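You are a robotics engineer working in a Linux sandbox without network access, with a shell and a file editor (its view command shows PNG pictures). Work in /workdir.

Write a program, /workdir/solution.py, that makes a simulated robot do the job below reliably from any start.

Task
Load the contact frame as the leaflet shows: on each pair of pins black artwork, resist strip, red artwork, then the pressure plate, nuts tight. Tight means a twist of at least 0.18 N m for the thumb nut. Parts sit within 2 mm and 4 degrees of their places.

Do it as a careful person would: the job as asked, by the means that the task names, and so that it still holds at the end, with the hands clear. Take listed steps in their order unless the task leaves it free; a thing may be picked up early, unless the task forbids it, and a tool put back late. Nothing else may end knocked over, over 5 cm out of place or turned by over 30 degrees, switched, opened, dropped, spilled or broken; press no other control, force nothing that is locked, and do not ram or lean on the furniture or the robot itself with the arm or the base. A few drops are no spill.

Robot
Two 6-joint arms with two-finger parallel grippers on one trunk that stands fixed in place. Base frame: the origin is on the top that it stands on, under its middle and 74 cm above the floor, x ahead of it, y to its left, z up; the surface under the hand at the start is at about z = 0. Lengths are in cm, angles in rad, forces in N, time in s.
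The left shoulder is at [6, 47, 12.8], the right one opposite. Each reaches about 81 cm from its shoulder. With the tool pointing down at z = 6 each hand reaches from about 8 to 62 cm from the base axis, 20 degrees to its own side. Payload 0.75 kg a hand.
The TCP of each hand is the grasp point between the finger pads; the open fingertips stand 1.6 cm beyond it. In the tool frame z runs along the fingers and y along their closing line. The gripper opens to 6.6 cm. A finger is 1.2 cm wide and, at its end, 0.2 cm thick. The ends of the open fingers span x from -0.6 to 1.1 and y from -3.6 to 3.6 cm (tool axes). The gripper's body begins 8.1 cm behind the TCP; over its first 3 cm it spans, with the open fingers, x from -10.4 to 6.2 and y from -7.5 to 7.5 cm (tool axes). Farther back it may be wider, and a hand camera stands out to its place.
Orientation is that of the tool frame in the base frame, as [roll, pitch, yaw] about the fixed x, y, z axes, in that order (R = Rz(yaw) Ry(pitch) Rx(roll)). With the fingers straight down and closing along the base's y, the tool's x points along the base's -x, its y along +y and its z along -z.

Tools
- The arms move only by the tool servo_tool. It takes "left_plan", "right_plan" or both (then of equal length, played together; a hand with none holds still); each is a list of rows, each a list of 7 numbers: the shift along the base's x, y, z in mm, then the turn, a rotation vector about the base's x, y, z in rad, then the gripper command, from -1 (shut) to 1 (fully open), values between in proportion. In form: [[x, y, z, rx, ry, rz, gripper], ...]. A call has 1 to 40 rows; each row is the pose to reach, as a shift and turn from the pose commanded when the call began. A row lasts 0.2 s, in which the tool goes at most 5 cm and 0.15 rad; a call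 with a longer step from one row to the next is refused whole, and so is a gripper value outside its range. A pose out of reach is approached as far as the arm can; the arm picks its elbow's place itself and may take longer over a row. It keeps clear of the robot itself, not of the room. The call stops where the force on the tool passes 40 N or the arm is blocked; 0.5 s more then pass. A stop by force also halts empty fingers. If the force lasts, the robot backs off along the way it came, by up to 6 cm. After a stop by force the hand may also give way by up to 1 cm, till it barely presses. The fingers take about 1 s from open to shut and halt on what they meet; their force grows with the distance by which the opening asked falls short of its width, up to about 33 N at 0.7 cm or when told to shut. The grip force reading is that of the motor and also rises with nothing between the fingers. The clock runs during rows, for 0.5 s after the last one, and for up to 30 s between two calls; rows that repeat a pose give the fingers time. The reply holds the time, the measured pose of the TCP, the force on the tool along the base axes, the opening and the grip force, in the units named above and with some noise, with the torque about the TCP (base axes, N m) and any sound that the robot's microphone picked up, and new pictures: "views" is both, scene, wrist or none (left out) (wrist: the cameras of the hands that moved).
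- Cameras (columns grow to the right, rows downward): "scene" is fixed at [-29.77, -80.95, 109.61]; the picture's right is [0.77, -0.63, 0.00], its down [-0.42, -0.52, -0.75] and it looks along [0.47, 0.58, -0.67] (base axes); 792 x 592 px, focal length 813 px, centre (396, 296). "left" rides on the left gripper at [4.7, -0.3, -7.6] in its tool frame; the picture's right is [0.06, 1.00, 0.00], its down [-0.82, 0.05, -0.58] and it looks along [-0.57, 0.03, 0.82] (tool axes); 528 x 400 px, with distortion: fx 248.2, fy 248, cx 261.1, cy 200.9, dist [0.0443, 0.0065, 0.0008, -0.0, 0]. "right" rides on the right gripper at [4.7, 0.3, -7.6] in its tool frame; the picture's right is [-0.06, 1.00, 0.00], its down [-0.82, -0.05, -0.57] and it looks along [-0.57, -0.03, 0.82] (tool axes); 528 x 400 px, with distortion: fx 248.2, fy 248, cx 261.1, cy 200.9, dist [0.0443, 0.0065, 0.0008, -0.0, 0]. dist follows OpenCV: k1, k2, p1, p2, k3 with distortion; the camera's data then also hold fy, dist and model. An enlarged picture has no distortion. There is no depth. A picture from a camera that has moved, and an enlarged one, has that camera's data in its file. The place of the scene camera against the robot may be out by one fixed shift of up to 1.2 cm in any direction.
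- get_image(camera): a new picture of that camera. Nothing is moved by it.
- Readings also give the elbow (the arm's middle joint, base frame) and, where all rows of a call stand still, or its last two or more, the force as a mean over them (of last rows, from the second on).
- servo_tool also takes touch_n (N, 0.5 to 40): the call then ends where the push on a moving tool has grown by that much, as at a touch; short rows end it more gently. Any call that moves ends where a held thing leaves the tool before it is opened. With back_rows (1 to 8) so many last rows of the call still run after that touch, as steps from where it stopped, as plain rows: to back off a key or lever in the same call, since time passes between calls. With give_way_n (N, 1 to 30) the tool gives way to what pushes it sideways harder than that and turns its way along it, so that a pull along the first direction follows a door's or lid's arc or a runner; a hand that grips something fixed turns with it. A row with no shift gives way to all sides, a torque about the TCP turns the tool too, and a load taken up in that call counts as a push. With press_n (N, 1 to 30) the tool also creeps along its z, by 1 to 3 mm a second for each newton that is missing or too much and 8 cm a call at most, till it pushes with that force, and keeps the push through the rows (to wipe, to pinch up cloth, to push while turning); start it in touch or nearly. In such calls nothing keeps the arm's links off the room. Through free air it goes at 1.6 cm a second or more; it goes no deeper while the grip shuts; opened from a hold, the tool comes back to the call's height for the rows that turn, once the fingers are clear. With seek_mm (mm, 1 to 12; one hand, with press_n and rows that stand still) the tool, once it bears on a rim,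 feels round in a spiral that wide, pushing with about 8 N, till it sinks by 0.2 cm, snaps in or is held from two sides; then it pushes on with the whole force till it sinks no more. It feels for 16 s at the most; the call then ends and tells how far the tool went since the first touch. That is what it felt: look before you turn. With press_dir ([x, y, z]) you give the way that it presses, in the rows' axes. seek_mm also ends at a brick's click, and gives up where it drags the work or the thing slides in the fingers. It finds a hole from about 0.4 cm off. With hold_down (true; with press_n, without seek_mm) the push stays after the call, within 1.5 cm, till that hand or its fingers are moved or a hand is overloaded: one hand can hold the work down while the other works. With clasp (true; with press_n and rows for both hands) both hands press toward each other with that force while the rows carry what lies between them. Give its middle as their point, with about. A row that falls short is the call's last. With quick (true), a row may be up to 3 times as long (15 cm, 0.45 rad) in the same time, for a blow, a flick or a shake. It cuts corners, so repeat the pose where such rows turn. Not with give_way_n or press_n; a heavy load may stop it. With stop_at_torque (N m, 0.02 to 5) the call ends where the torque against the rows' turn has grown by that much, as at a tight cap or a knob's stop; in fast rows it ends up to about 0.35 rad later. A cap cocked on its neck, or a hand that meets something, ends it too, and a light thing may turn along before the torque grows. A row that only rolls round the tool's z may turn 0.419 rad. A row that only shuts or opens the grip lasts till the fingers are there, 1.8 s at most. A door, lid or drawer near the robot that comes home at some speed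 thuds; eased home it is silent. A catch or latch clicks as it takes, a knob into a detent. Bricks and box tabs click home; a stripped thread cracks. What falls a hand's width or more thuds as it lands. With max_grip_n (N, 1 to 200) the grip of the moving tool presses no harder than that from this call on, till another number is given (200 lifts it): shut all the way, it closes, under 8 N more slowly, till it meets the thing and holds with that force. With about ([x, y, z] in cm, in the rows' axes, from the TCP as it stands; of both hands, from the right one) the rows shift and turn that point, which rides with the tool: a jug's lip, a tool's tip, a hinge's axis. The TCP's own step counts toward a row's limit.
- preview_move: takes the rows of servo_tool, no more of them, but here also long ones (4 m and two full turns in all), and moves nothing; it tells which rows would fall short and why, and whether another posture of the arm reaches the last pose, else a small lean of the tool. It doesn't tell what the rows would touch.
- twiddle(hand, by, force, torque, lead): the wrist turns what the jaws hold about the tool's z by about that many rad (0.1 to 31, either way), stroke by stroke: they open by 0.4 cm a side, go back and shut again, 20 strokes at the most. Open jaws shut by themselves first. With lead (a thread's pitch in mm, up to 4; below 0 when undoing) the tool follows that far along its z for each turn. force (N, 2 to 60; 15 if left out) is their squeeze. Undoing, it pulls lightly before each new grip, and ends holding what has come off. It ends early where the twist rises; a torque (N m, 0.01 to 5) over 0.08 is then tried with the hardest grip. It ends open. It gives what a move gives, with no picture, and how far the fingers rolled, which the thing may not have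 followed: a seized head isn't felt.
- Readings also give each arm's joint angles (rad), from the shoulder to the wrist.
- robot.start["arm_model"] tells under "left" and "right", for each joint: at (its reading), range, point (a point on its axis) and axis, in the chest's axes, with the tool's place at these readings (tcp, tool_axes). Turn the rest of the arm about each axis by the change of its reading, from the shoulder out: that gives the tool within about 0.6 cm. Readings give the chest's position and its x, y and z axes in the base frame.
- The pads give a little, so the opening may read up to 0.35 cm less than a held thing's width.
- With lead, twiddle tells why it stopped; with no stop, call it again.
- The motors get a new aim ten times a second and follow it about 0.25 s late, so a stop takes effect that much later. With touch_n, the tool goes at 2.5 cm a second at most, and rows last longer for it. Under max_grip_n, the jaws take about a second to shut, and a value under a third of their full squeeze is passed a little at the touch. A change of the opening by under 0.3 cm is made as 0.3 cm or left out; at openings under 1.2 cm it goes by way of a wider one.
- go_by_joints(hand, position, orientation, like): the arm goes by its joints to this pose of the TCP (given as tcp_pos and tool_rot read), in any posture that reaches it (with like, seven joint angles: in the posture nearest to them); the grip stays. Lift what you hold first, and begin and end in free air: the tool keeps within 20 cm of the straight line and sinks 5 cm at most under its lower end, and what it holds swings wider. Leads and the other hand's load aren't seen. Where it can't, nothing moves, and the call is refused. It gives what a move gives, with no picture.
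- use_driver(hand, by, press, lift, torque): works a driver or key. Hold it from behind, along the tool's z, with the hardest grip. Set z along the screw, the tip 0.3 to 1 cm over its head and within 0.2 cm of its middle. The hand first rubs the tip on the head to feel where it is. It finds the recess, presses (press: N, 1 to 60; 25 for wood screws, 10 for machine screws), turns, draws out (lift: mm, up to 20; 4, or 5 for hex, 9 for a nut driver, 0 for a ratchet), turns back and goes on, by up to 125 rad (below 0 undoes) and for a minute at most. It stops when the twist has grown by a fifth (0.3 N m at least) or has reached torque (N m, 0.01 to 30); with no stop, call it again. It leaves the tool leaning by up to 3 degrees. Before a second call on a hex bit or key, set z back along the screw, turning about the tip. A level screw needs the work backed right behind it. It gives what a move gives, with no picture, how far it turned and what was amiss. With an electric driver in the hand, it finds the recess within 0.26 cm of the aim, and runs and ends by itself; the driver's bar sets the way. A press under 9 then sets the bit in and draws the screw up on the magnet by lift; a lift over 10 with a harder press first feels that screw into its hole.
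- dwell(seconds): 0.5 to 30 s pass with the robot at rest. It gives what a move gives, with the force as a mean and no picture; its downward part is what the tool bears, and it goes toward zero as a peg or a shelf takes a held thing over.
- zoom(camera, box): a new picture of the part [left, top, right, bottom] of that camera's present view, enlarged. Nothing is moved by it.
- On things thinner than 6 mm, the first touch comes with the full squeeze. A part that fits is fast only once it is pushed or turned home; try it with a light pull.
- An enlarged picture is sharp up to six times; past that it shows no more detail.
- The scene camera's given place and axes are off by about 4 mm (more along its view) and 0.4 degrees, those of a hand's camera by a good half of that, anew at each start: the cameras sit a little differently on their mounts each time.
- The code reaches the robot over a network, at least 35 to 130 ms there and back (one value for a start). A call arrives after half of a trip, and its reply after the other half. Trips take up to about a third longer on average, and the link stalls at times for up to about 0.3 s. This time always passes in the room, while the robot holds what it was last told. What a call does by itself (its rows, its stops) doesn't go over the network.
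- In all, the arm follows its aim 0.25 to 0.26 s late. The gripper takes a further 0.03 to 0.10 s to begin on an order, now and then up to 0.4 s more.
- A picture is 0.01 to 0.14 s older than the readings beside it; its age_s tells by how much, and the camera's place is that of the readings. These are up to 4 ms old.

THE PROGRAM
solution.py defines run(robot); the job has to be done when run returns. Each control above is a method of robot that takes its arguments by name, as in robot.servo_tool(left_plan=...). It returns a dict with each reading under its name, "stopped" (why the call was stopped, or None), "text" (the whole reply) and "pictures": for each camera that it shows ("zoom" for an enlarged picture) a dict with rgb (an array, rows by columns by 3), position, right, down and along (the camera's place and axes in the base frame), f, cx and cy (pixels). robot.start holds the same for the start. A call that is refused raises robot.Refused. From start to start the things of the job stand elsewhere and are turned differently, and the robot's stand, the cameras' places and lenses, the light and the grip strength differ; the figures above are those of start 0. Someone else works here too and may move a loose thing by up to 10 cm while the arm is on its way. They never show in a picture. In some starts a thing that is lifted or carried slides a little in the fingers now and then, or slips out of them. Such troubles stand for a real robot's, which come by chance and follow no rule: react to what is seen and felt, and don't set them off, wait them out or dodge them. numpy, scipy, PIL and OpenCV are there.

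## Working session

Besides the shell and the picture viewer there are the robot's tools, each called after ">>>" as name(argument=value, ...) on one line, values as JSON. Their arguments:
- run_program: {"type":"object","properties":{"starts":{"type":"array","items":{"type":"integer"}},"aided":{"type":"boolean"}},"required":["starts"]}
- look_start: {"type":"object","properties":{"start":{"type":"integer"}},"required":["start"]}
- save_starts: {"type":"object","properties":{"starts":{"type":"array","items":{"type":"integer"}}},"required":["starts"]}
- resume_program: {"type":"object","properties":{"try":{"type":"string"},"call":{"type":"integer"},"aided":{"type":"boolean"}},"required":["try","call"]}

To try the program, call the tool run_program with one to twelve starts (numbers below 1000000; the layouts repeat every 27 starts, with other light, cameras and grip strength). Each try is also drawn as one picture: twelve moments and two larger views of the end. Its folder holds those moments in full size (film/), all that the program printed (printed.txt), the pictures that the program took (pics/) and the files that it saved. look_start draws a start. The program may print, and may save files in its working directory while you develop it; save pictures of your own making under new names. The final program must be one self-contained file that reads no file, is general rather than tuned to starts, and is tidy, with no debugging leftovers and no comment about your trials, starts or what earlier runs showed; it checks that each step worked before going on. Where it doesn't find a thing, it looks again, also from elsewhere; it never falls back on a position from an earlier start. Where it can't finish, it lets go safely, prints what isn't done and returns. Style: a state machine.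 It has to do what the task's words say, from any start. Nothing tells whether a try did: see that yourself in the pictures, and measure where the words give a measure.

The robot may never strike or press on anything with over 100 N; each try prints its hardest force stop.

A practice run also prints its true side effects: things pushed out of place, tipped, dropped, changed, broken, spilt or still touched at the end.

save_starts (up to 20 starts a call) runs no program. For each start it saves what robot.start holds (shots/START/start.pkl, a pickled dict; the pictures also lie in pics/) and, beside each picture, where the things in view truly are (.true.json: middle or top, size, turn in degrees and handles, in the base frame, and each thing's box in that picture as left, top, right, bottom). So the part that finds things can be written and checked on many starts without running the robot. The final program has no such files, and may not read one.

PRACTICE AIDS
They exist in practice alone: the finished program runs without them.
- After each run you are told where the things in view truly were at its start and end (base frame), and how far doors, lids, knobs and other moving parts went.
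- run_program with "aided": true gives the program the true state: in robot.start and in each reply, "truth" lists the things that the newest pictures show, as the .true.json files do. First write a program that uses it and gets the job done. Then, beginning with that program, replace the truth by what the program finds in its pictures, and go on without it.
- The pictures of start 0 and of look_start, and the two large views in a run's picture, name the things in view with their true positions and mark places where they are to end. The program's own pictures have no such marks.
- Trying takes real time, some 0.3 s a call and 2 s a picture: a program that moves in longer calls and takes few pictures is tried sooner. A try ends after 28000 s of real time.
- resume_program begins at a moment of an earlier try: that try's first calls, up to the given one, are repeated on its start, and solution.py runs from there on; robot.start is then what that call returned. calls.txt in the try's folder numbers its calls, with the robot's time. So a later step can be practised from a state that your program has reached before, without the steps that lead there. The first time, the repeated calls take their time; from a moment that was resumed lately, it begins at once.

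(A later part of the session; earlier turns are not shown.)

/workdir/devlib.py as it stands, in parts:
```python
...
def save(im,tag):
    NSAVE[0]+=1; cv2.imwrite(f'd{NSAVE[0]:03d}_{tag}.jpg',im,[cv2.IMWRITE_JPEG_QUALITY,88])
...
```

View /workdir/runs/089_start177/film.png

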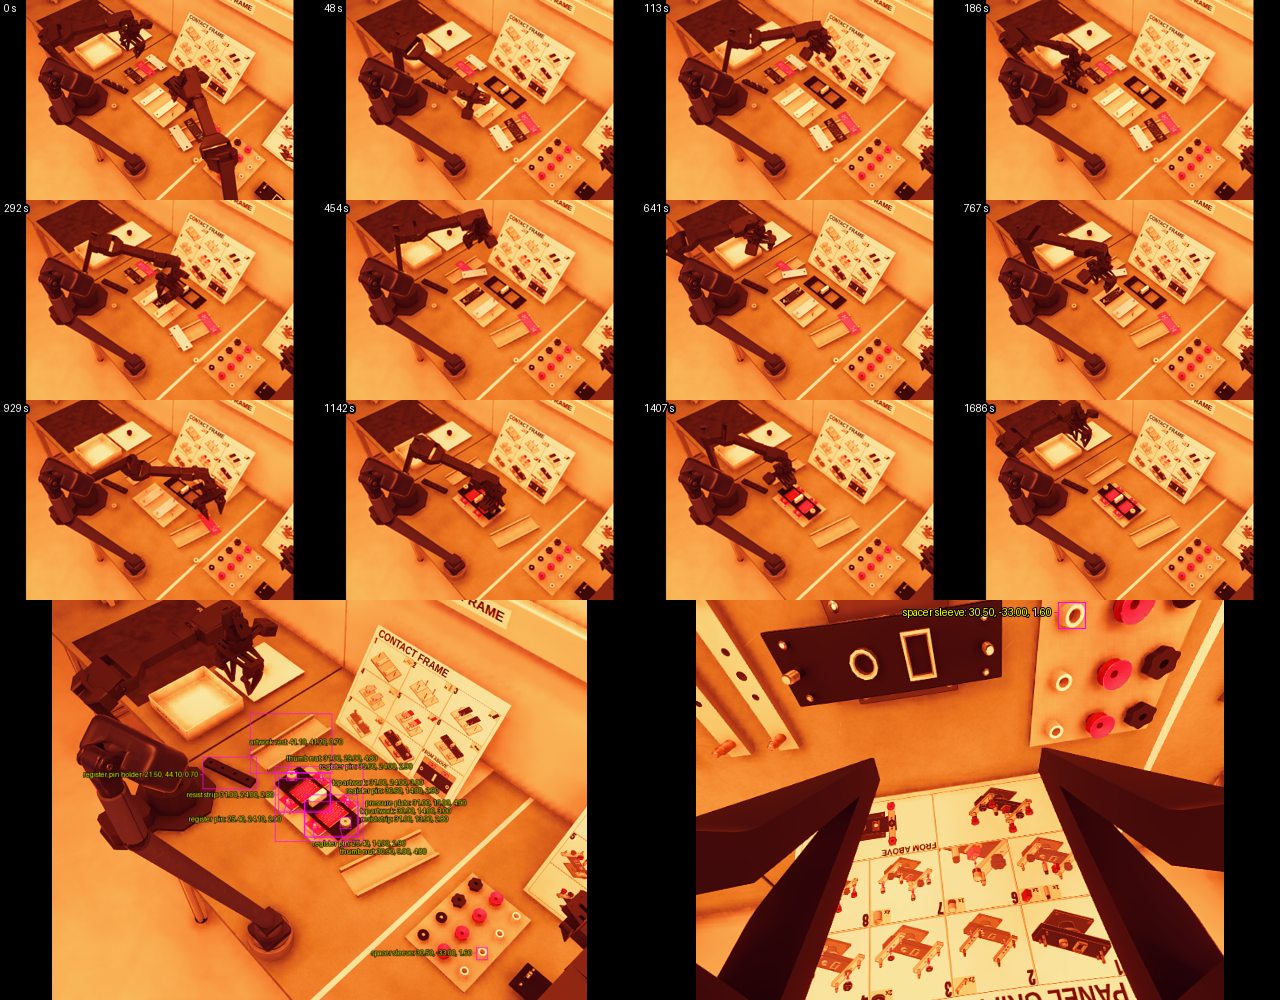

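>>> run_program(starts=[180,181,182,183,184,185,186,187,188,189,190,191], aided=true)

```text
start 180: the program ran to its end; ended at 1157 s after 869 calls; force stops 0; side effects: none; picture: runs/090_start180/film.png
truly, at the start (base frame, cm): register pin middle [15.9, 38.4, 2.1], turned 98.0 degrees; register pin middle [16.5, 34.4, 2.1], turned 98.0 degrees; register pin middle [17.0, 30.5, 2.1], turned 98.0 degrees; register pin middle [17.6, 26.5, 2.1], turned 98.0 degrees; bottom artwork middle [32.5, 45.4, 1.6], turned -11.0 degrees; resist strip middle [48.2, 42.4, 1.5], turned -11.0 degrees; top artwork middle [40.3, 43.9, 1.6], turned -11.0 degrees; bottom artwork middle [34.4, -3.1, 1.6], turned -3.0 degrees; resist strip middle [26.5, -2.6, 1.5], turned -3.0 degrees; top artwork middle [42.4, -3.5, 1.6], turned -3.0 degrees; pressure plate middle [45.9, 19.4, 1.7], turned -86.0 degrees; thumb nut middle [10.2, 11.0, 0.8], turned -78.0 degrees; thumb nut middle [16.2, 8.3, 0.8], turned -15.0 degrees; leaflet middle [59.9, -51.0, 13.3], turned -90.0 degrees; spacer sleeve middle [42.5, -33.0, 1.6], turned 90.0 degrees; spacer sleeve middle [36.5, -33.0, 1.6], turned 90.0 degrees
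truly, at the end (base frame, cm): register pin middle [25.4, 14.0, 2.9], turned 79.0 degrees; register pin middle [36.6, 14.0, 2.9], turned 124.0 degrees; register pin middle [25.4, 24.0, 2.9], turned 101.0 degrees; register pin middle [36.6, 24.0, 2.9], turned 147.0 degrees; bottom artwork middle [31.0, 23.9, 2.5], turned -90.0 degrees; resist strip middle [31.0, 24.0, 2.8], turned -90.0 degrees; top artwork middle [31.0, 23.9, 3.0], turned -90.0 degrees; bottom artwork middle [31.0, 14.0, 2.6], turned -90.0 degrees; resist strip middle [31.0, 14.0, 2.8], turned -90.0 degrees; top artwork middle [30.9, 13.9, 3.0], turned 90.0 degrees; pressure plate middle [30.9, 19.1, 4.9], turned 90.0 degrees; thumb nut middle [31.0, 29.0, 4.8], turned 139.0 degrees; thumb nut middle [31.0, 9.0, 4.8], turned -22.0 degrees; artwork rest middle [40.3, 43.9, 0.7], turned -101.0 degrees; spacer sleeve middle [30.5, -33.0, 1.6], turned 90.0 degrees; spacer sleeve middle [36.5, -33.0, 1.6], turned 90.0 degrees
The contact frame is loaded and its nuts are tight.
cpu 48 [np.float64(0.32), np.float64(0.36)]

start 181: the program ran to its end; ended at 1314 s after 1006 calls; force stops 0; side effects: none; picture: runs/090_start181/film.png
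truly, at the start (base frame, cm): register pin middle [23.3, 50.8, 2.1], turned 77.0 degrees; register pin middle [22.4, 46.9, 2.1], turned 77.0 degrees; register pin middle [21.5, 43.0, 2.1], turned 77.0 degrees; register pin middle [20.7, 39.1, 2.1], turned 77.0 degrees; bottom artwork middle [33.5, 43.8, 1.6], turned -7.0 degrees; resist strip middle [49.4, 41.7, 1.5], turned -7.0 degrees; top artwork middle [41.5, 42.7, 1.6], turned -7.0 degrees; bottom artwork middle [41.7, -2.7, 1.6], turned 5.0 degrees; resist strip middle [33.7, -3.4, 1.5], turned 5.0 degrees; top artwork middle [49.6, -2.0, 1.6], turned 5.0 degrees; pressure plate middle [46.6, 18.9, 1.7], turned -98.0 degrees; thumb nut middle [12.4, 13.1, 0.8], turned -115.0 degrees; thumb nut middle [46.1, -14.2, 0.8], turned -153.0 degrees; artwork rest middle [41.7, -2.7, 0.7], turned -85.0 degrees; contact frame base middle [31.0, 19.0, 2.7], turned -90.0 degrees; thick washer middle [30.5, -22.0, 1.8], turned 90.0 degrees
truly, at the end (base frame, cm): register pin middle [36.6, 24.0, 2.9], turned 32.0 degrees; register pin middle [25.4, 24.0, 2.9], turned 34.0 degrees; register pin middle [25.4, 14.0, 2.9], turned 34.0 degrees; register pin middle [36.6, 14.0, 2.9], turned 56.0 degrees; bottom artwork middle [31.0, 24.0, 2.5], turned -90.0 degrees; resist strip middle [31.0, 24.1, 2.8], turned -90.0 degrees; top artwork middle [31.0, 24.0, 3.0], turned -90.0 degrees; bottom artwork middle [31.0, 14.1, 2.6], turned -90.0 degrees; resist strip middle [31.1, 14.1, 2.8], turned -90.0 degrees; top artwork middle [31.0, 14.1, 3.0], turned -90.0 degrees; pressure plate middle [30.9, 19.1, 4.9], turned 90.0 degrees; thumb nut middle [31.0, 9.0, 4.8], turned -115.0 degrees; thumb nut middle [31.0, 29.0,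 4.8], turned 133.0 degrees; register pin holder middle [22.1, 44.9, 0.7], turned -102.0 degrees; artwork rest middle [41.5, 42.7, 0.7], turned -97.0 degrees; spacer sleeve middle [30.5, -33.0, 1.6], turned 90.0 degrees
The contact frame is loaded and its nuts are tight.
cpu 82 [np.float64(0.3), np.float64(0.37)]

start 182: the program ran to its end; ended at 1323 s after 1086 calls; force stops 0; side effects: none; picture: runs/090_start182/film.png
truly, at the start (base frame, cm): register pin middle [25.8, 48.1, 2.1], turned 90.0 degrees; register pin middle [25.8, 44.1, 2.1], turned 90.0 degrees; register pin middle [25.8, 40.1, 2.1], turned 90.0 degrees; register pin middle [25.8, 36.1, 2.1], turned 90.0 degrees; bottom artwork middle [33.0, 46.0, 1.6], turned -3.0 degrees; resist strip middle [49.0, 45.2, 1.5], turned -3.0 degrees; top artwork middle [41.0, 45.6, 1.6], turned -3.0 degrees; bottom artwork middle [39.9, -3.7, 1.6], turned 5.0 degrees; resist strip middle [31.9, -4.3, 1.5], turned 5.0 degrees; top artwork middle [47.9, -3.0, 1.6], turned 5.0 degrees; pressure plate middle [47.5, 21.5, 1.7], turned -90.0 degrees; thumb nut middle [50.3, -13.7, 0.8], turned -163.0 degrees; thumb nut middle [8.2, 9.1, 0.8], turned -83.0 degrees; leaflet middle [59.9, -51.0, 13.3], turned -90.0 degrees; spacer sleeve middle [42.5, -33.0, 1.6], turned 90.0 degrees; spacer sleeve middle [36.5, -33.0, 1.6], turned 90.0 degrees
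truly, at the end (base frame, cm): register pin middle [25.4, 14.0, 2.9], turned 56.0 degrees; register pin middle [36.6, 14.0, 2.9], turned 56.0 degrees; register pin middle [25.4, 24.0, 2.9], turned 56.0 degrees; register pin middle [36.6, 24.0, 2.9], turned 79.0 degrees; bottom artwork middle [31.0, 24.1, 2.5], turned 90.0 degrees; resist strip middle [31.0, 24.0, 2.8], turned 90.0 degrees; top artwork middle [31.0, 24.0, 3.0], turned 90.0 degrees; resist strip middle [31.0, 14.1, 2.8], turned -90.0 degrees; top artwork middle [31.0, 14.0, 3.0], turned -90.0 degrees; pressure plate middle [30.9, 19.1, 4.9], turned 90.0 degrees; thumb nut middle [31.0, 29.0, 4.8], turned 174.0 degrees; thumb nut middle [31.0, 9.0, 4.8], turned -114.0 degrees; register pin holder middle [25.7, 42.1, 0.7], turned -90.0 degrees; artwork rest middle [41.0, 45.6, 0.7], turned -93.0 degrees; spacer sleeve middle [30.5, -33.0, 1.6], turned 90.0 degrees; spacer sleeve middle [36.5, -33.0, 1.6], turned 90.0 degrees
The contact frame is loaded and its nuts are tight.
cpu 77 [np.float64(0.32), np.float64(0.28)]

start 183: the program ran to its end; ended at 1077 s after 839 calls; force stops 0; side effects: none; picture: runs/090_start183/film.png
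truly, at the start (base frame, cm): register pin middle [19.8, 36.4, 2.1], turned 84.0 degrees; register pin middle [19.4, 32.4, 2.1], turned 84.0 degrees; register pin middle [19.0, 28.4, 2.1], turned 84.0 degrees; register pin middle [18.6, 24.4, 2.1], turned 84.0 degrees; bottom artwork middle [31.8, 45.4, 1.6], turned 0.0 degrees; resist strip middle [47.8, 45.5, 1.5], turned 0.0 degrees; top artwork middle [39.8, 45.5, 1.6], turned 0.0 degrees; bottom artwork middle [40.1, -5.9, 1.6], turned -2.0 degrees; resist strip middle [32.1, -5.6, 1.5], turned -2.0 degrees; top artwork middle [48.1, -6.2, 1.6], turned -2.0 degrees; pressure plate middle [46.6, 17.3, 1.7], turned -99.0 degrees; thumb nut middle [25.3, -11.3, 0.8], turned 10.0 degrees; thumb nut middle [10.4, -1.7, 0.8], turned 143.0 degrees; artwork rest middle [40.1, -5.9, 0.7], turned -92.0 degrees; contact frame base middle [31.0, 19.0, 2.7], turned -90.0 degrees; artwork rest middle [39.8, 45.5, 0.7], turned -90.0 degrees
truly, at the end (base frame, cm): register pin middle [25.4, 14.0, 2.9], turned 57.0 degrees; register pin middle [36.6, 14.0, 2.9], turned 137.0 degrees; register pin middle [25.4, 24.0, 2.9], turned 136.0 degrees; register pin middle [36.6, 24.0, 2.9], turned 146.0 degrees; bottom artwork middle [31.0, 24.0, 2.5], turned 90.0 degrees; resist strip middle [31.0, 24.0, 2.8], turned -90.0 degrees; top artwork middle [30.9, 23.9, 3.0], turned 90.0 degrees; bottom artwork middle [31.0, 13.9, 2.6], turned -90.0 degrees; resist strip middle [31.0, 13.9, 2.8], turned -90.0 degrees; top artwork middle [31.0, 14.0, 3.0], turned -90.0 degrees; pressure plate middle [30.9, 19.0, 4.9], turned 90.0 degrees; thumb nut middle [31.0, 9.0, 4.8], turned -122.0 degrees; thumb nut middle [31.0, 29.0, 4.8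], turned 0.0 degrees; artwork rest middle [39.8, 45.5, 0.7], turned -90.0 degrees; spacer sleeve middle [30.5, -33.0, 1.6], turned 90.0 degrees; spacer sleeve middle [36.5, -33.0, 1.6], turned 90.0 degrees
The contact frame is loaded and its nuts are tight.
cpu 43 [np.float64(0.34), np.float64(0.36)]

start 184: the program ran to its end; ended at 1096 s after 907 calls; force stops 0; side effects: none; picture: runs/090_start184/film.png
truly, at the start (base frame, cm): register pin middle [17.9, 41.0, 2.1], turned 70.0 degrees; register pin middle [16.6, 37.2, 2.1], turned 70.0 degrees; register pin middle [15.2, 33.5, 2.1], turned 70.0 degrees; register pin middle [13.8, 29.7, 2.1], turned 70.0 degrees; bottom artwork middle [32.8, 41.6, 1.6], turned 13.0 degrees; resist strip middle [48.4, 45.1, 1.5], turned 13.0 degrees; top artwork middle [40.6, 43.4, 1.6], turned 13.0 degrees; bottom artwork middle [47.9, -6.1, 1.6], turned 16.0 degrees; resist strip middle [40.3, -8.3, 1.5], turned 16.0 degrees; top artwork middle [55.6, -3.9, 1.6], turned 16.0 degrees; pressure plate middle [47.3, 22.0, 1.7], turned -85.0 degrees; thumb nut middle [21.7, -11.6, 0.8], turned 108.0 degrees; thumb nut middle [16.5, 23.8, 0.8], turned 128.0 degrees; leaflet middle [59.9, -51.0, 13.3], turned -90.0 degrees; spacer sleeve middle [42.5, -33.0, 1.6], turned 90.0 degrees; spacer sleeve middle [36.5, -33.0, 1.6], turned 90.0 degrees
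truly, at the end (base frame, cm): register pin middle [25.2, 14.1, 2.9], turned 33.0 degrees; register pin middle [36.4, 14.0, 2.9], turned 78.0 degrees; register pin middle [25.3, 24.1, 2.9], turned 78.0 degrees; register pin middle [36.5, 24.0, 2.9], turned 95.0 degrees; bottom artwork middle [30.9, 24.0, 2.5], turned -91.0 degrees; resist strip middle [30.9, 24.0, 2.8], turned 89.0 degrees; top artwork middle [31.0, 24.0, 3.0], turned 90.0 degrees; bottom artwork middle [30.8, 14.1, 2.6], turned -91.0 degrees; resist strip middle [30.9, 14.0, 2.8], turned -91.0 degrees; top artwork middle [30.8, 14.0, 3.0], turned -91.0 degrees; pressure plate middle [30.8, 19.1, 4.9], turned 89.0 degrees; thumb nut middle [31.0, 29.0, 4.8], turned -126.0 degrees; thumb nut middle [30.8, 9.0, 4.8], turned -158.0 degrees; artwork rest middle [40.6, 43.4, 0.7], turned -77.0 degrees; spacer sleeve middle [30.5, -33.0, 1.6], turned 90.0 degrees; spacer sleeve middle [36.5, -33.0, 1.6], turned 90.0 degrees
The contact frame is loaded and its nuts are tight.
cpu 51 [np.float64(0.3), np.float64(0.28)]

start 185: the program ran to its end; ended at 1046 s after 881 calls; force stops 0; side effects: none; picture: runs/090_start185/film.png
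truly, at the start (base frame, cm): register pin middle [19.0, 35.2, 2.1], turned 81.0 degrees; register pin middle [18.3, 31.2, 2.1], turned 81.0 degrees; register pin middle [17.7, 27.2, 2.1], turned 81.0 degrees; register pin middle [17.1, 23.3, 2.1], turned 81.0 degrees; bottom artwork middle [34.2, 46.5, 1.6], turned 1.0 degrees; resist strip middle [50.2, 46.7, 1.5], turned 1.0 degrees; top artwork middle [42.2, 46.6, 1.6], turned 1.0 degrees; bottom artwork middle [34.7, -3.7, 1.6], turned -5.0 degrees; resist strip middle [26.7, -3.0, 1.5], turned -5.0 degrees; top artwork middle [42.7, -4.5, 1.6], turned -5.0 degrees; pressure plate middle [47.6, 21.4, 1.7], turned -91.0 degrees; thumb nut middle [20.0, -12.0, 0.8], turned 93.0 degrees; thumb nut middle [49.8, -5.2, 0.8], turned -8.0 degrees; leaflet middle [59.9, -51.0, 13.3], turned -90.0 degrees; spacer sleeve middle [42.5, -33.0, 1.6], turned 90.0 degrees; spacer sleeve middle [36.5, -33.0, 1.6], turned 90.0 degrees
truly, at the end (base frame, cm): register pin middle [25.4, 14.0, 2.9], turned 124.0 degrees; register pin middle [36.6, 14.0, 2.9], turned 137.0 degrees; register pin middle [25.4, 24.0, 2.9], turned 136.0 degrees; register pin middle [36.6, 24.0, 2.9], turned 124.0 degrees; bottom artwork middle [31.0, 24.0, 2.5], turned 90.0 degrees; resist strip middle [31.0, 24.0, 2.8], turned 90.0 degrees; top artwork middle [31.0, 23.9, 3.0], turned 90.0 degrees; bottom artwork middle [31.0, 14.0, 2.6], turned -90.0 degrees; resist strip middle [31.0, 14.0, 2.8], turned -90.0 degrees; top artwork middle [31.0, 13.9, 3.0], turned -90.0 degrees; pressure plate middle [31.0, 18.9, 4.9], turned 90.0 degrees; thumb nut middle [31.0, 29.0, 4.8], turned -56.0 degrees; thumb nut middle [31.0, 9.0, 4.8], turned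 5.0 degrees; artwork rest middle [42.2, 46.6, 0.7], turned -89.0 degrees; spacer sleeve middle [30.5, -33.0, 1.6], turned 90.0 degrees; spacer sleeve middle [36.5, -33.0, 1.6], turned 90.0 degrees
The contact frame is loaded and its nuts are tight.
cpu 43 [np.float64(0.3), np.float64(0.32)]

start 186: the program ran to its end; ended at 1457 s after 1206 calls; force stops 0; side effects: none; picture: runs/090_start186/film.png
truly, at the start (base frame, cm): register pin middle [24.4, 50.2, 2.1], turned 70.0 degrees; register pin middle [23.0, 46.4, 2.1], turned 70.0 degrees; register pin middle [21.6, 42.6, 2.1], turned 70.0 degrees; register pin middle [20.3, 38.9, 2.1], turned 70.0 degrees; bottom artwork middle [33.1, 46.1, 1.6], turned -7.0 degrees; resist strip middle [49.0, 44.1, 1.5], turned -7.0 degrees; top artwork middle [41.0, 45.1, 1.6], turned -7.0 degrees; bottom artwork middle [40.5, -4.5, 1.6], turned 0.0 degrees; resist strip middle [32.5, -4.5, 1.5], turned 0.0 degrees; top artwork middle [48.5, -4.5, 1.6], turned 0.0 degrees; pressure plate middle [45.9, 15.9, 1.7], turned -87.0 degrees; thumb nut middle [17.5, 28.2, 0.8], turned -168.0 degrees; thumb nut middle [43.1, -15.7, 0.8], turned 124.0 degrees; leaflet middle [59.9, -51.0, 13.3], turned -90.0 degrees; spacer sleeve middle [42.5, -33.0, 1.6], turned 90.0 degrees; spacer sleeve middle [36.5, -33.0, 1.6], turned 90.0 degrees
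truly, at the end (base frame, cm): register pin middle [36.6, 24.0, 2.9], turned 34.0 degrees; register pin middle [25.4, 24.0, 2.9], turned 34.0 degrees; register pin middle [25.4, 14.0, 2.9], turned 34.0 degrees; register pin middle [36.6, 14.0, 2.9], turned 38.0 degrees; bottom artwork middle [31.0, 23.9, 2.5], turned -90.0 degrees; resist strip middle [31.1, 23.9, 2.8], turned -90.0 degrees; top artwork middle [31.0, 24.0, 3.0], turned -90.0 degrees; bottom artwork middle [31.0, 14.0, 2.6], turned 90.0 degrees; resist strip middle [31.1, 14.0, 2.8], turned -90.0 degrees; top artwork middle [31.1, 13.9, 3.0], turned 90.0 degrees; pressure plate middle [31.0, 18.9, 4.9], turned 90.0 degrees; thumb nut middle [31.0, 9.0, 4.8], turned -130.0 degrees; thumb nut middle [31.0, 29.0, 4.8], turned -139.0 degrees; artwork rest middle [41.0, 45.1, 0.7], turned -97.0 degrees; register pin holder middle [22.3, 44.5, 0.7], turned -110.0 degrees; spacer sleeve middle [30.5, -33.0, 1.6], turned 90.0 degrees
The contact frame is loaded and its nuts are tight.
cpu 87 [np.float64(0.24), np.float64(0.28)]

start 187: the program ran to its end; ended at 1312 s after 1046 calls; force stops 0; side effects: none; picture: runs/090_start187/film.png
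truly, at the start (base frame, cm): register pin middle [14.0, 37.0, 2.1], turned 55.0 degrees; register pin middle [9.4, 30.4, 2.1], turned 55.0 degrees; register pin middle [7.1, 27.2, 2.1], turned 55.0 degrees; bottom artwork middle [32.5, 42.5, 1.6], turned 0.0 degrees; resist strip middle [48.5, 42.5, 1.5], turned 0.0 degrees; top artwork middle [40.5, 42.5, 1.6], turned 0.0 degrees; bottom artwork middle [39.4, -9.5, 1.6], turned 1.0 degrees; resist strip middle [31.4, -9.7, 1.5], turned 1.0 degrees; top artwork middle [47.4, -9.3, 1.6], turned 1.0 degrees; pressure plate middle [46.6, 21.9, 1.7], turned -86.0 degrees; thumb nut middle [18.3, 19.9, 0.8], turned -27.0 degrees; thumb nut middle [25.8, 1.4, 0.8], turned 79.0 degrees; artwork rest middle [39.4, -9.5, 0.7], turned -89.0 degrees; contact frame base middle [31.0, 19.0, 2.7], turned -90.0 degrees; thick washer middle [30.5, -22.0, 1.8], turned 90.0 degrees; thick washer middle [24.5, -22.0, 1.8], turned 90.0 degrees
truly, at the end (base frame, cm): register pin middle [25.4, 14.0, 2.9], turned 39.0 degrees; register pin middle [25.4, 24.0, 2.9], turned 56.0 degrees; register pin middle [36.6, 24.0, 2.9], turned 11.0 degrees; bottom artwork middle [31.0, 23.9, 2.5], turned -90.0 degrees; resist strip middle [31.0, 23.9, 2.8], turned 90.0 degrees; top artwork middle [31.1, 23.9, 3.0], turned -90.0 degrees; resist strip middle [31.0, 13.9, 2.8], turned -90.0 degrees; top artwork middle [31.1, 13.9, 3.0], turned 90.0 degrees; pressure plate middle [30.9, 19.0, 4.9], turned 90.0 degrees; thumb nut middle [31.0, 29.0, 4.8], turned -76.0 degrees; thumb nut middle [31.0, 9.0, 4.8], turned 70.0 degrees; artwork rest middle [40.5, 42.5, 0.7], turned -90.0 degrees; spacer sleeve middle [30.5, -33.0, 1.6], turned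 90.0 degrees; spacer sleeve middle [36.5, -33.0, 1.6], turned 90.0 degrees; spacer sleeve middle [42.5, -33.0, 1.6], turned 90.0 degrees; bellows cup middle [30.5, -27.5, 2.0], turned -90.0 degrees
The contact frame is loaded and its nuts are tight.
cpu 60 [np.float64(0.37), np.float64(0.31)]

start 188: the program ran to its end; ended at 1046 s after 861 calls; force stops 0; side effects: none; picture: runs/090_start188/film.png
truly, at the start (base frame, cm): register pin middle [15.6, 36.2, 2.1], turned 81.0 degrees; register pin middle [14.9, 32.3, 2.1], turned 81.0 degrees; register pin middle [14.3, 28.3, 2.1], turned 81.0 degrees; register pin middle [13.6, 24.4, 2.1], turned 81.0 degrees; bottom artwork middle [32.2, 41.2, 1.6], turned 1.0 degrees; resist strip middle [48.2, 41.3, 1.5], turned 1.0 degrees; top artwork middle [40.2, 41.2, 1.6], turned 1.0 degrees; bottom artwork middle [38.2, -7.1, 1.6], turned 13.0 degrees; resist strip middle [30.4, -8.9, 1.5], turned 13.0 degrees; top artwork middle [46.0, -5.4, 1.6], turned 13.0 degrees; pressure plate middle [47.4, 19.8, 1.7], turned -96.0 degrees; thumb nut middle [22.6, 2.5, 0.8], turned 56.0 degrees; thumb nut middle [12.1, 15.0, 0.8], turned 116.0 degrees; leaflet middle [59.9, -51.0, 13.3], turned -90.0 degrees; spacer sleeve middle [42.5, -33.0, 1.6], turned 90.0 degrees; spacer sleeve middle [36.5, -33.0, 1.6], turned 90.0 degrees
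truly, at the end (base frame, cm): register pin middle [25.4, 14.0, 2.9], turned 58.0 degrees; register pin middle [36.6, 14.0, 2.9], turned 89.0 degrees; register pin middle [25.4, 24.0, 2.9], turned 88.0 degrees; register pin middle [36.6, 24.0, 2.9], turned 91.0 degrees; bottom artwork middle [31.0, 24.0, 2.5], turned -90.0 degrees; resist strip middle [31.0, 24.0, 2.8], turned 90.0 degrees; top artwork middle [31.0, 24.0, 3.0], turned -90.0 degrees; bottom artwork middle [31.0, 13.9, 2.6], turned -90.0 degrees; resist strip middle [31.0, 13.9, 2.8], turned -90.0 degrees; top artwork middle [31.0, 14.0, 3.0], turned -90.0 degrees; pressure plate middle [31.0, 19.0, 4.9], turned 90.0 degrees; thumb nut middle [31.0, 9.0, 4.8], turned 72.0 degrees; thumb nut middle [30.9, 29.0, 4.8], turned 3.0 degrees; artwork rest middle [40.2, 41.2, 0.7], turned -89.0 degrees; spacer sleeve middle [30.5, -33.0, 1.6], turned 90.0 degrees; spacer sleeve middle [36.5, -33.0, 1.6], turned 90.0 degrees
The contact frame is loaded and its nuts are tight.
cpu 46 [np.float64(0.35), np.float64(0.32)]

start 189: the program ran to its end; ended at 1232 s after 958 calls; force stops 0; side effects: none; picture: runs/090_start189/film.png
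truly, at the start (base frame, cm): register pin middle [19.0, 43.6, 2.1], turned 84.0 degrees; register pin middle [18.6, 39.7, 2.1], turned 84.0 degrees; register pin middle [18.1, 35.7, 2.1], turned 84.0 degrees; register pin middle [17.7, 31.7, 2.1], turned 84.0 degrees; bottom artwork middle [32.4, 40.2, 1.6], turned 8.0 degrees; resist strip middle [48.2, 42.5, 1.5], turned 8.0 degrees; top artwork middle [40.3, 41.4, 1.6], turned 8.0 degrees; bottom artwork middle [38.1, -6.3, 1.6], turned -22.0 degrees; resist strip middle [30.7, -3.3, 1.5], turned -22.0 degrees; top artwork middle [45.5, -9.3, 1.6], turned -22.0 degrees; pressure plate middle [47.8, 19.4, 1.7], turned -87.0 degrees; thumb nut middle [16.1, -6.4, 0.8], turned -75.0 degrees; thumb nut middle [17.9, 14.1, 0.8], turned 142.0 degrees; leaflet middle [59.9, -51.0, 13.3], turned -90.0 degrees; spacer sleeve middle [42.5, -33.0, 1.6], turned 90.0 degrees; spacer sleeve middle [36.5, -33.0, 1.6], turned 90.0 degrees
truly, at the end (base frame, cm): register pin middle [25.3, 14.1, 2.9], turned 33.0 degrees; register pin middle [36.5, 14.0, 2.9], turned 56.0 degrees; register pin middle [25.3, 24.1, 2.9], turned 77.0 degrees; register pin middle [36.5, 24.0, 2.9], turned 146.0 degrees; bottom artwork middle [30.9, 24.1, 2.6], turned -90.0 degrees; resist strip middle [31.0, 24.0, 2.8], turned 90.0 degrees; top artwork middle [30.9, 24.0, 3.0], turned -90.0 degrees; bottom artwork middle [30.8, 14.1, 2.6], turned -90.0 degrees; resist strip middle [30.9, 14.1, 2.8], turned -90.0 degrees; top artwork middle [30.8, 14.0, 3.0], turned 89.0 degrees; pressure plate middle [30.9, 19.0, 4.9], turned 89.0 degrees; thumb nut middle [31.0, 29.1, 4.8], turned -176.0 degrees; thumb nut middle [30.8, 9.1, 4.8], turned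 70.0 degrees; artwork rest middle [40.3, 41.4, 0.7], turned -82.0 degrees; spacer sleeve middle [30.5, -33.0, 1.6], turned 90.0 degrees; spacer sleeve middle [36.5, -33.0, 1.6], turned 90.0 degrees
The contact frame is loaded and its nuts are tight.
cpu 52 [np.float64(0.27), np.float64(0.28)]

start 190: the program ran to its end; ended at 1156 s after 964 calls; force stops 0; side effects: none; picture: runs/090_start190/film.png
truly, at the start (base frame, cm): register pin middle [23.0, 50.1, 2.1], turned 76.0 degrees; register pin middle [22.0, 46.2, 2.1], turned 76.0 degrees; register pin middle [21.1, 42.3, 2.1], turned 76.0 degrees; register pin middle [20.1, 38.4, 2.1], turned 76.0 degrees; bottom artwork middle [32.6, 41.4, 1.6], turned 0.0 degrees; resist strip middle [48.6, 41.5, 1.5], turned 0.0 degrees; top artwork middle [40.6, 41.4, 1.6], turned 0.0 degrees; bottom artwork middle [38.1, -4.8, 1.6], turned -8.0 degrees; resist strip middle [30.2, -3.6, 1.5], turned -8.0 degrees; top artwork middle [46.0, -6.0, 1.6], turned -8.0 degrees; pressure plate middle [46.1, 19.2, 1.7], turned -90.0 degrees; thumb nut middle [34.1, -15.4, 0.8], turned -124.0 degrees; thumb nut middle [16.7, -3.8, 0.8], turned 78.0 degrees; leaflet middle [59.9, -51.0, 13.3], turned -90.0 degrees; spacer sleeve middle [42.5, -33.0, 1.6], turned 90.0 degrees; spacer sleeve middle [36.5, -33.0, 1.6], turned 90.0 degrees
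truly, at the end (base frame, cm): register pin middle [36.6, 24.0, 2.9], turned 33.0 degrees; register pin middle [36.6, 14.0, 2.9], turned 34.0 degrees; register pin middle [25.4, 14.0, 2.9], turned 34.0 degrees; register pin middle [25.4, 24.0, 2.9], turned 56.0 degrees; bottom artwork middle [31.0, 24.0, 2.5], turned -90.0 degrees; resist strip middle [31.0, 24.0, 2.8], turned -90.0 degrees; top artwork middle [31.0, 24.0, 3.0], turned 90.0 degrees; bottom artwork middle [31.0, 13.9, 2.6], turned -90.0 degrees; resist strip middle [31.1, 13.9, 2.8], turned -90.0 degrees; top artwork middle [31.0, 13.9, 3.0], turned -90.0 degrees; pressure plate middle [31.0, 19.0, 4.9], turned -90.0 degrees; thumb nut middle [31.0, 29.0, 4.8], turned 142.0 degrees; thumb nut middle [31.0, 9.0, 4.8], turned 85.0 degrees; register pin holder middle [21.4, 44.3, 0.7], turned -104.0 degrees; artwork rest middle [40.6, 41.4, 0.7], turned -90.0 degrees; spacer sleeve middle [30.5, -33.0, 1.6], turned 90.0 degrees
PICK: the left hand stopped: stopped in row 1 (left hand): the held thing left the tool; the commanded pose is now the measured one
PLACE: the left hand stopped: stopped in row 10 (left hand): the held thing left the tool; the commanded pose is now the measured one
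The contact frame is loaded and its nuts are tight.
cpu 53 [np.float64(0.28), np.float64(0.27)]

start 191: the program ran to its end; ended at 1174 s after 905 calls; force stops 0; side effects: none; picture: runs/090_start191/film.png
truly, at the start (base frame, cm): register pin middle [18.3, 41.0, 2.1], turned 75.0 degrees; register pin middle [17.3, 37.2, 2.1], turned 75.0 degrees; register pin middle [16.2, 33.3, 2.1], turned 75.0 degrees; register pin middle [15.2, 29.5, 2.1], turned 75.0 degrees; bottom artwork middle [32.7, 39.4, 1.6], turned -1.0 degrees; resist strip middle [48.7, 39.2, 1.5], turned -1.0 degrees; top artwork middle [40.7, 39.3, 1.6], turned -1.0 degrees; bottom artwork middle [39.8, -6.3, 1.6], turned -19.0 degrees; resist strip middle [32.3, -3.7, 1.5], turned -19.0 degrees; top artwork middle [47.4, -8.9, 1.6], turned -19.0 degrees; pressure plate middle [46.3, 16.3, 1.7], turned -94.0 degrees; thumb nut middle [9.8, -4.4, 0.8], turned -136.0 degrees; thumb nut middle [15.8, 14.4, 0.8], turned -17.0 degrees; leaflet middle [59.9, -51.0, 13.3], turned -90.0 degrees; spacer sleeve middle [42.5, -33.0, 1.6], turned 90.0 degrees; spacer sleeve middle [36.5, -33.0, 1.6], turned 90.0 degrees
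truly, at the end (base frame, cm): register pin middle [25.4, 14.0, 2.9], turned 34.0 degrees; register pin middle [36.6, 14.0, 2.9], turned 79.0 degrees; register pin middle [25.4, 24.0, 2.9], turned 91.0 degrees; register pin middle [36.6, 24.0, 2.9], turned 101.0 degrees; bottom artwork middle [31.0, 24.0, 2.5], turned -90.0 degrees; resist strip middle [31.0, 24.0, 2.8], turned 90.0 degrees; top artwork middle [31.0, 14.0, 3.0], turned 90.0 degrees; resist strip middle [30.9, 14.1, 2.8], turned -90.0 degrees; top artwork middle [31.0, 24.0, 3.0], turned 90.0 degrees; pressure plate middle [30.9, 19.0, 4.9], turned 90.0 degrees; thumb nut middle [31.0, 29.0, 4.8], turned -68.0 degrees; thumb nut middle [31.0, 9.0, 4.8], turned 11.0 degrees; artwork rest middle [40.7, 39.3, 0.7], turned -91.0 degrees; spacer sleeve middle [30.5, -33.0, 1.6], turned 90.0 degrees; spacer sleeve middle [36.5, -33.0, 1.6], turned 90.0 degrees; spacer sleeve middle [42.5, -33.0, 1.6], turned 90.0 degrees
The contact frame is loaded and its nuts are tight.
cpu 51 [np.float64(0.39), np.float64(0.29)]
```

```bash
cd /workdir; ls v | head -50; ls runs/090_start180/pics | head -30; cat runs/090_start180/calls.txt | head -70 | cut -c1-120
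```

```text
R.pkl
a.png
b.png
h.txt
scenes0.png
scenes1.png
scenes2.png
000_left.json
000_left.png
000_right.json
000_right.png
000_scene.json
000_scene.png
003_scene.json
003_scene.png
008_left.json
008_left.png
013_left.json
013_left.png
019_left.json
019_left.png
026_left.json
026_left.png
032_left.json
032_left.png
037_left.json
037_left.png
043_left.json
043_left.png
050_left.json
050_left.png
056_left.json
056_left.png
063_left.json
063_left.png
069_left.json
069_left.png
1 1.4 s servo_tool
2 2.9 s servo_tool
3 3.0 s get_image
4 4.9 s preview_move
5 7.6 s servo_tool
6 8.7 s dwell
7 8.8 s get_image
8 9.9 s preview_move
9 16.2 s servo_tool
10 17.3 s dwell
11 17.4 s get_image
12 18.3 s preview_move
13 23.0 s servo_tool
14 23.8 s servo_tool
15 25.0 s dwell
16 25.1 s get_image
17 25.9 s preview_move
18 26.7 s servo_tool
19 34.2 s servo_tool
20 35.1 s servo_tool
21 36.2 s dwell
22 36.4 s get_image
23 37.0 s preview_move
24 37.9 s servo_tool
25 44.5 s servo_tool
26 45.7 s dwell
27 45.8 s get_image
28 46.5 s preview_move
29 52.8 s servo_tool
30 53.9 s dwell
31 54.0 s get_image
32 54.6 s preview_move
33 57.9 s servo_tool
34 58.7 s servo_tool
35 59.9 s dwell
36 60.0 s get_image
37 60.6 s preview_move
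38 61.5 s servo_tool
39 69.0 s servo_tool
40 69.8 s servo_tool
41 70.9 s dwell
42 71.1 s get_image
43 71.7 s preview_move
44 72.5 s servo_tool
45 80.6 s servo_tool
46 81.7 s dwell
47 81.9 s get_image
48 82.5 s preview_move
49 88.2 s servo_tool
50 93.9 s servo_tool
51 95.0 s dwell
52 95.1 s get_image
53 95.6 s preview_move
54 96.4 s servo_tool
55 103.9 s servo_tool
56 105.0 s dwell
57 105.2 s get_image
58 108.9 s preview_move
59 115.4 s servo_tool
60 116.5 s dwell
61 116.7 s get_image
62 118.8 s preview_move
63 121.5 s servo_tool
64 122.6 s dwell
65 122.7 s get_image
66 125.4 s preview_move
67 130.9 s servo_tool
68 132.1 s dwell
69 132.4 s get_image
70 134.8 s preview_move
```

```bash
cd /workdir; python3 - <<'E'
from PIL import Image
im=Image.open('runs/090_start180/pics/003_scene.png'); print(im.size)
a=im.crop((420,20,720,330)).resize((900,930),Image.LANCZOS)
b=Image.open('runs/090_start180/pics/008_left.png').resize((792,600),Image.LANCZOS)
c=Image.new('RGB',(1700,930)); c.paste(a,(0,0)); c.paste(b,(905,0)); c.save('v/a.png')
E
ls runs | head -20; ls runs/00[1-4]*/pics | grep -i zoom | grep png | head
```

```text
(792, 592)
003_start0
004_start5
005_start0
006_start0
006_start1
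006_start10
006_start9
007_start0
008_start1
009_start0
009_start9
010_start9
011_start0
012_start0
013_start0
014_start0
015_start0
016_start18
017_start18
018_start26
001_zoom.png
002_zoom.png
003_zoom.png
004_zoom.png
005_zoom.png
006_zoom.png
007_zoom.png
008_zoom.png
009_zoom.png
010_zoom.png
```

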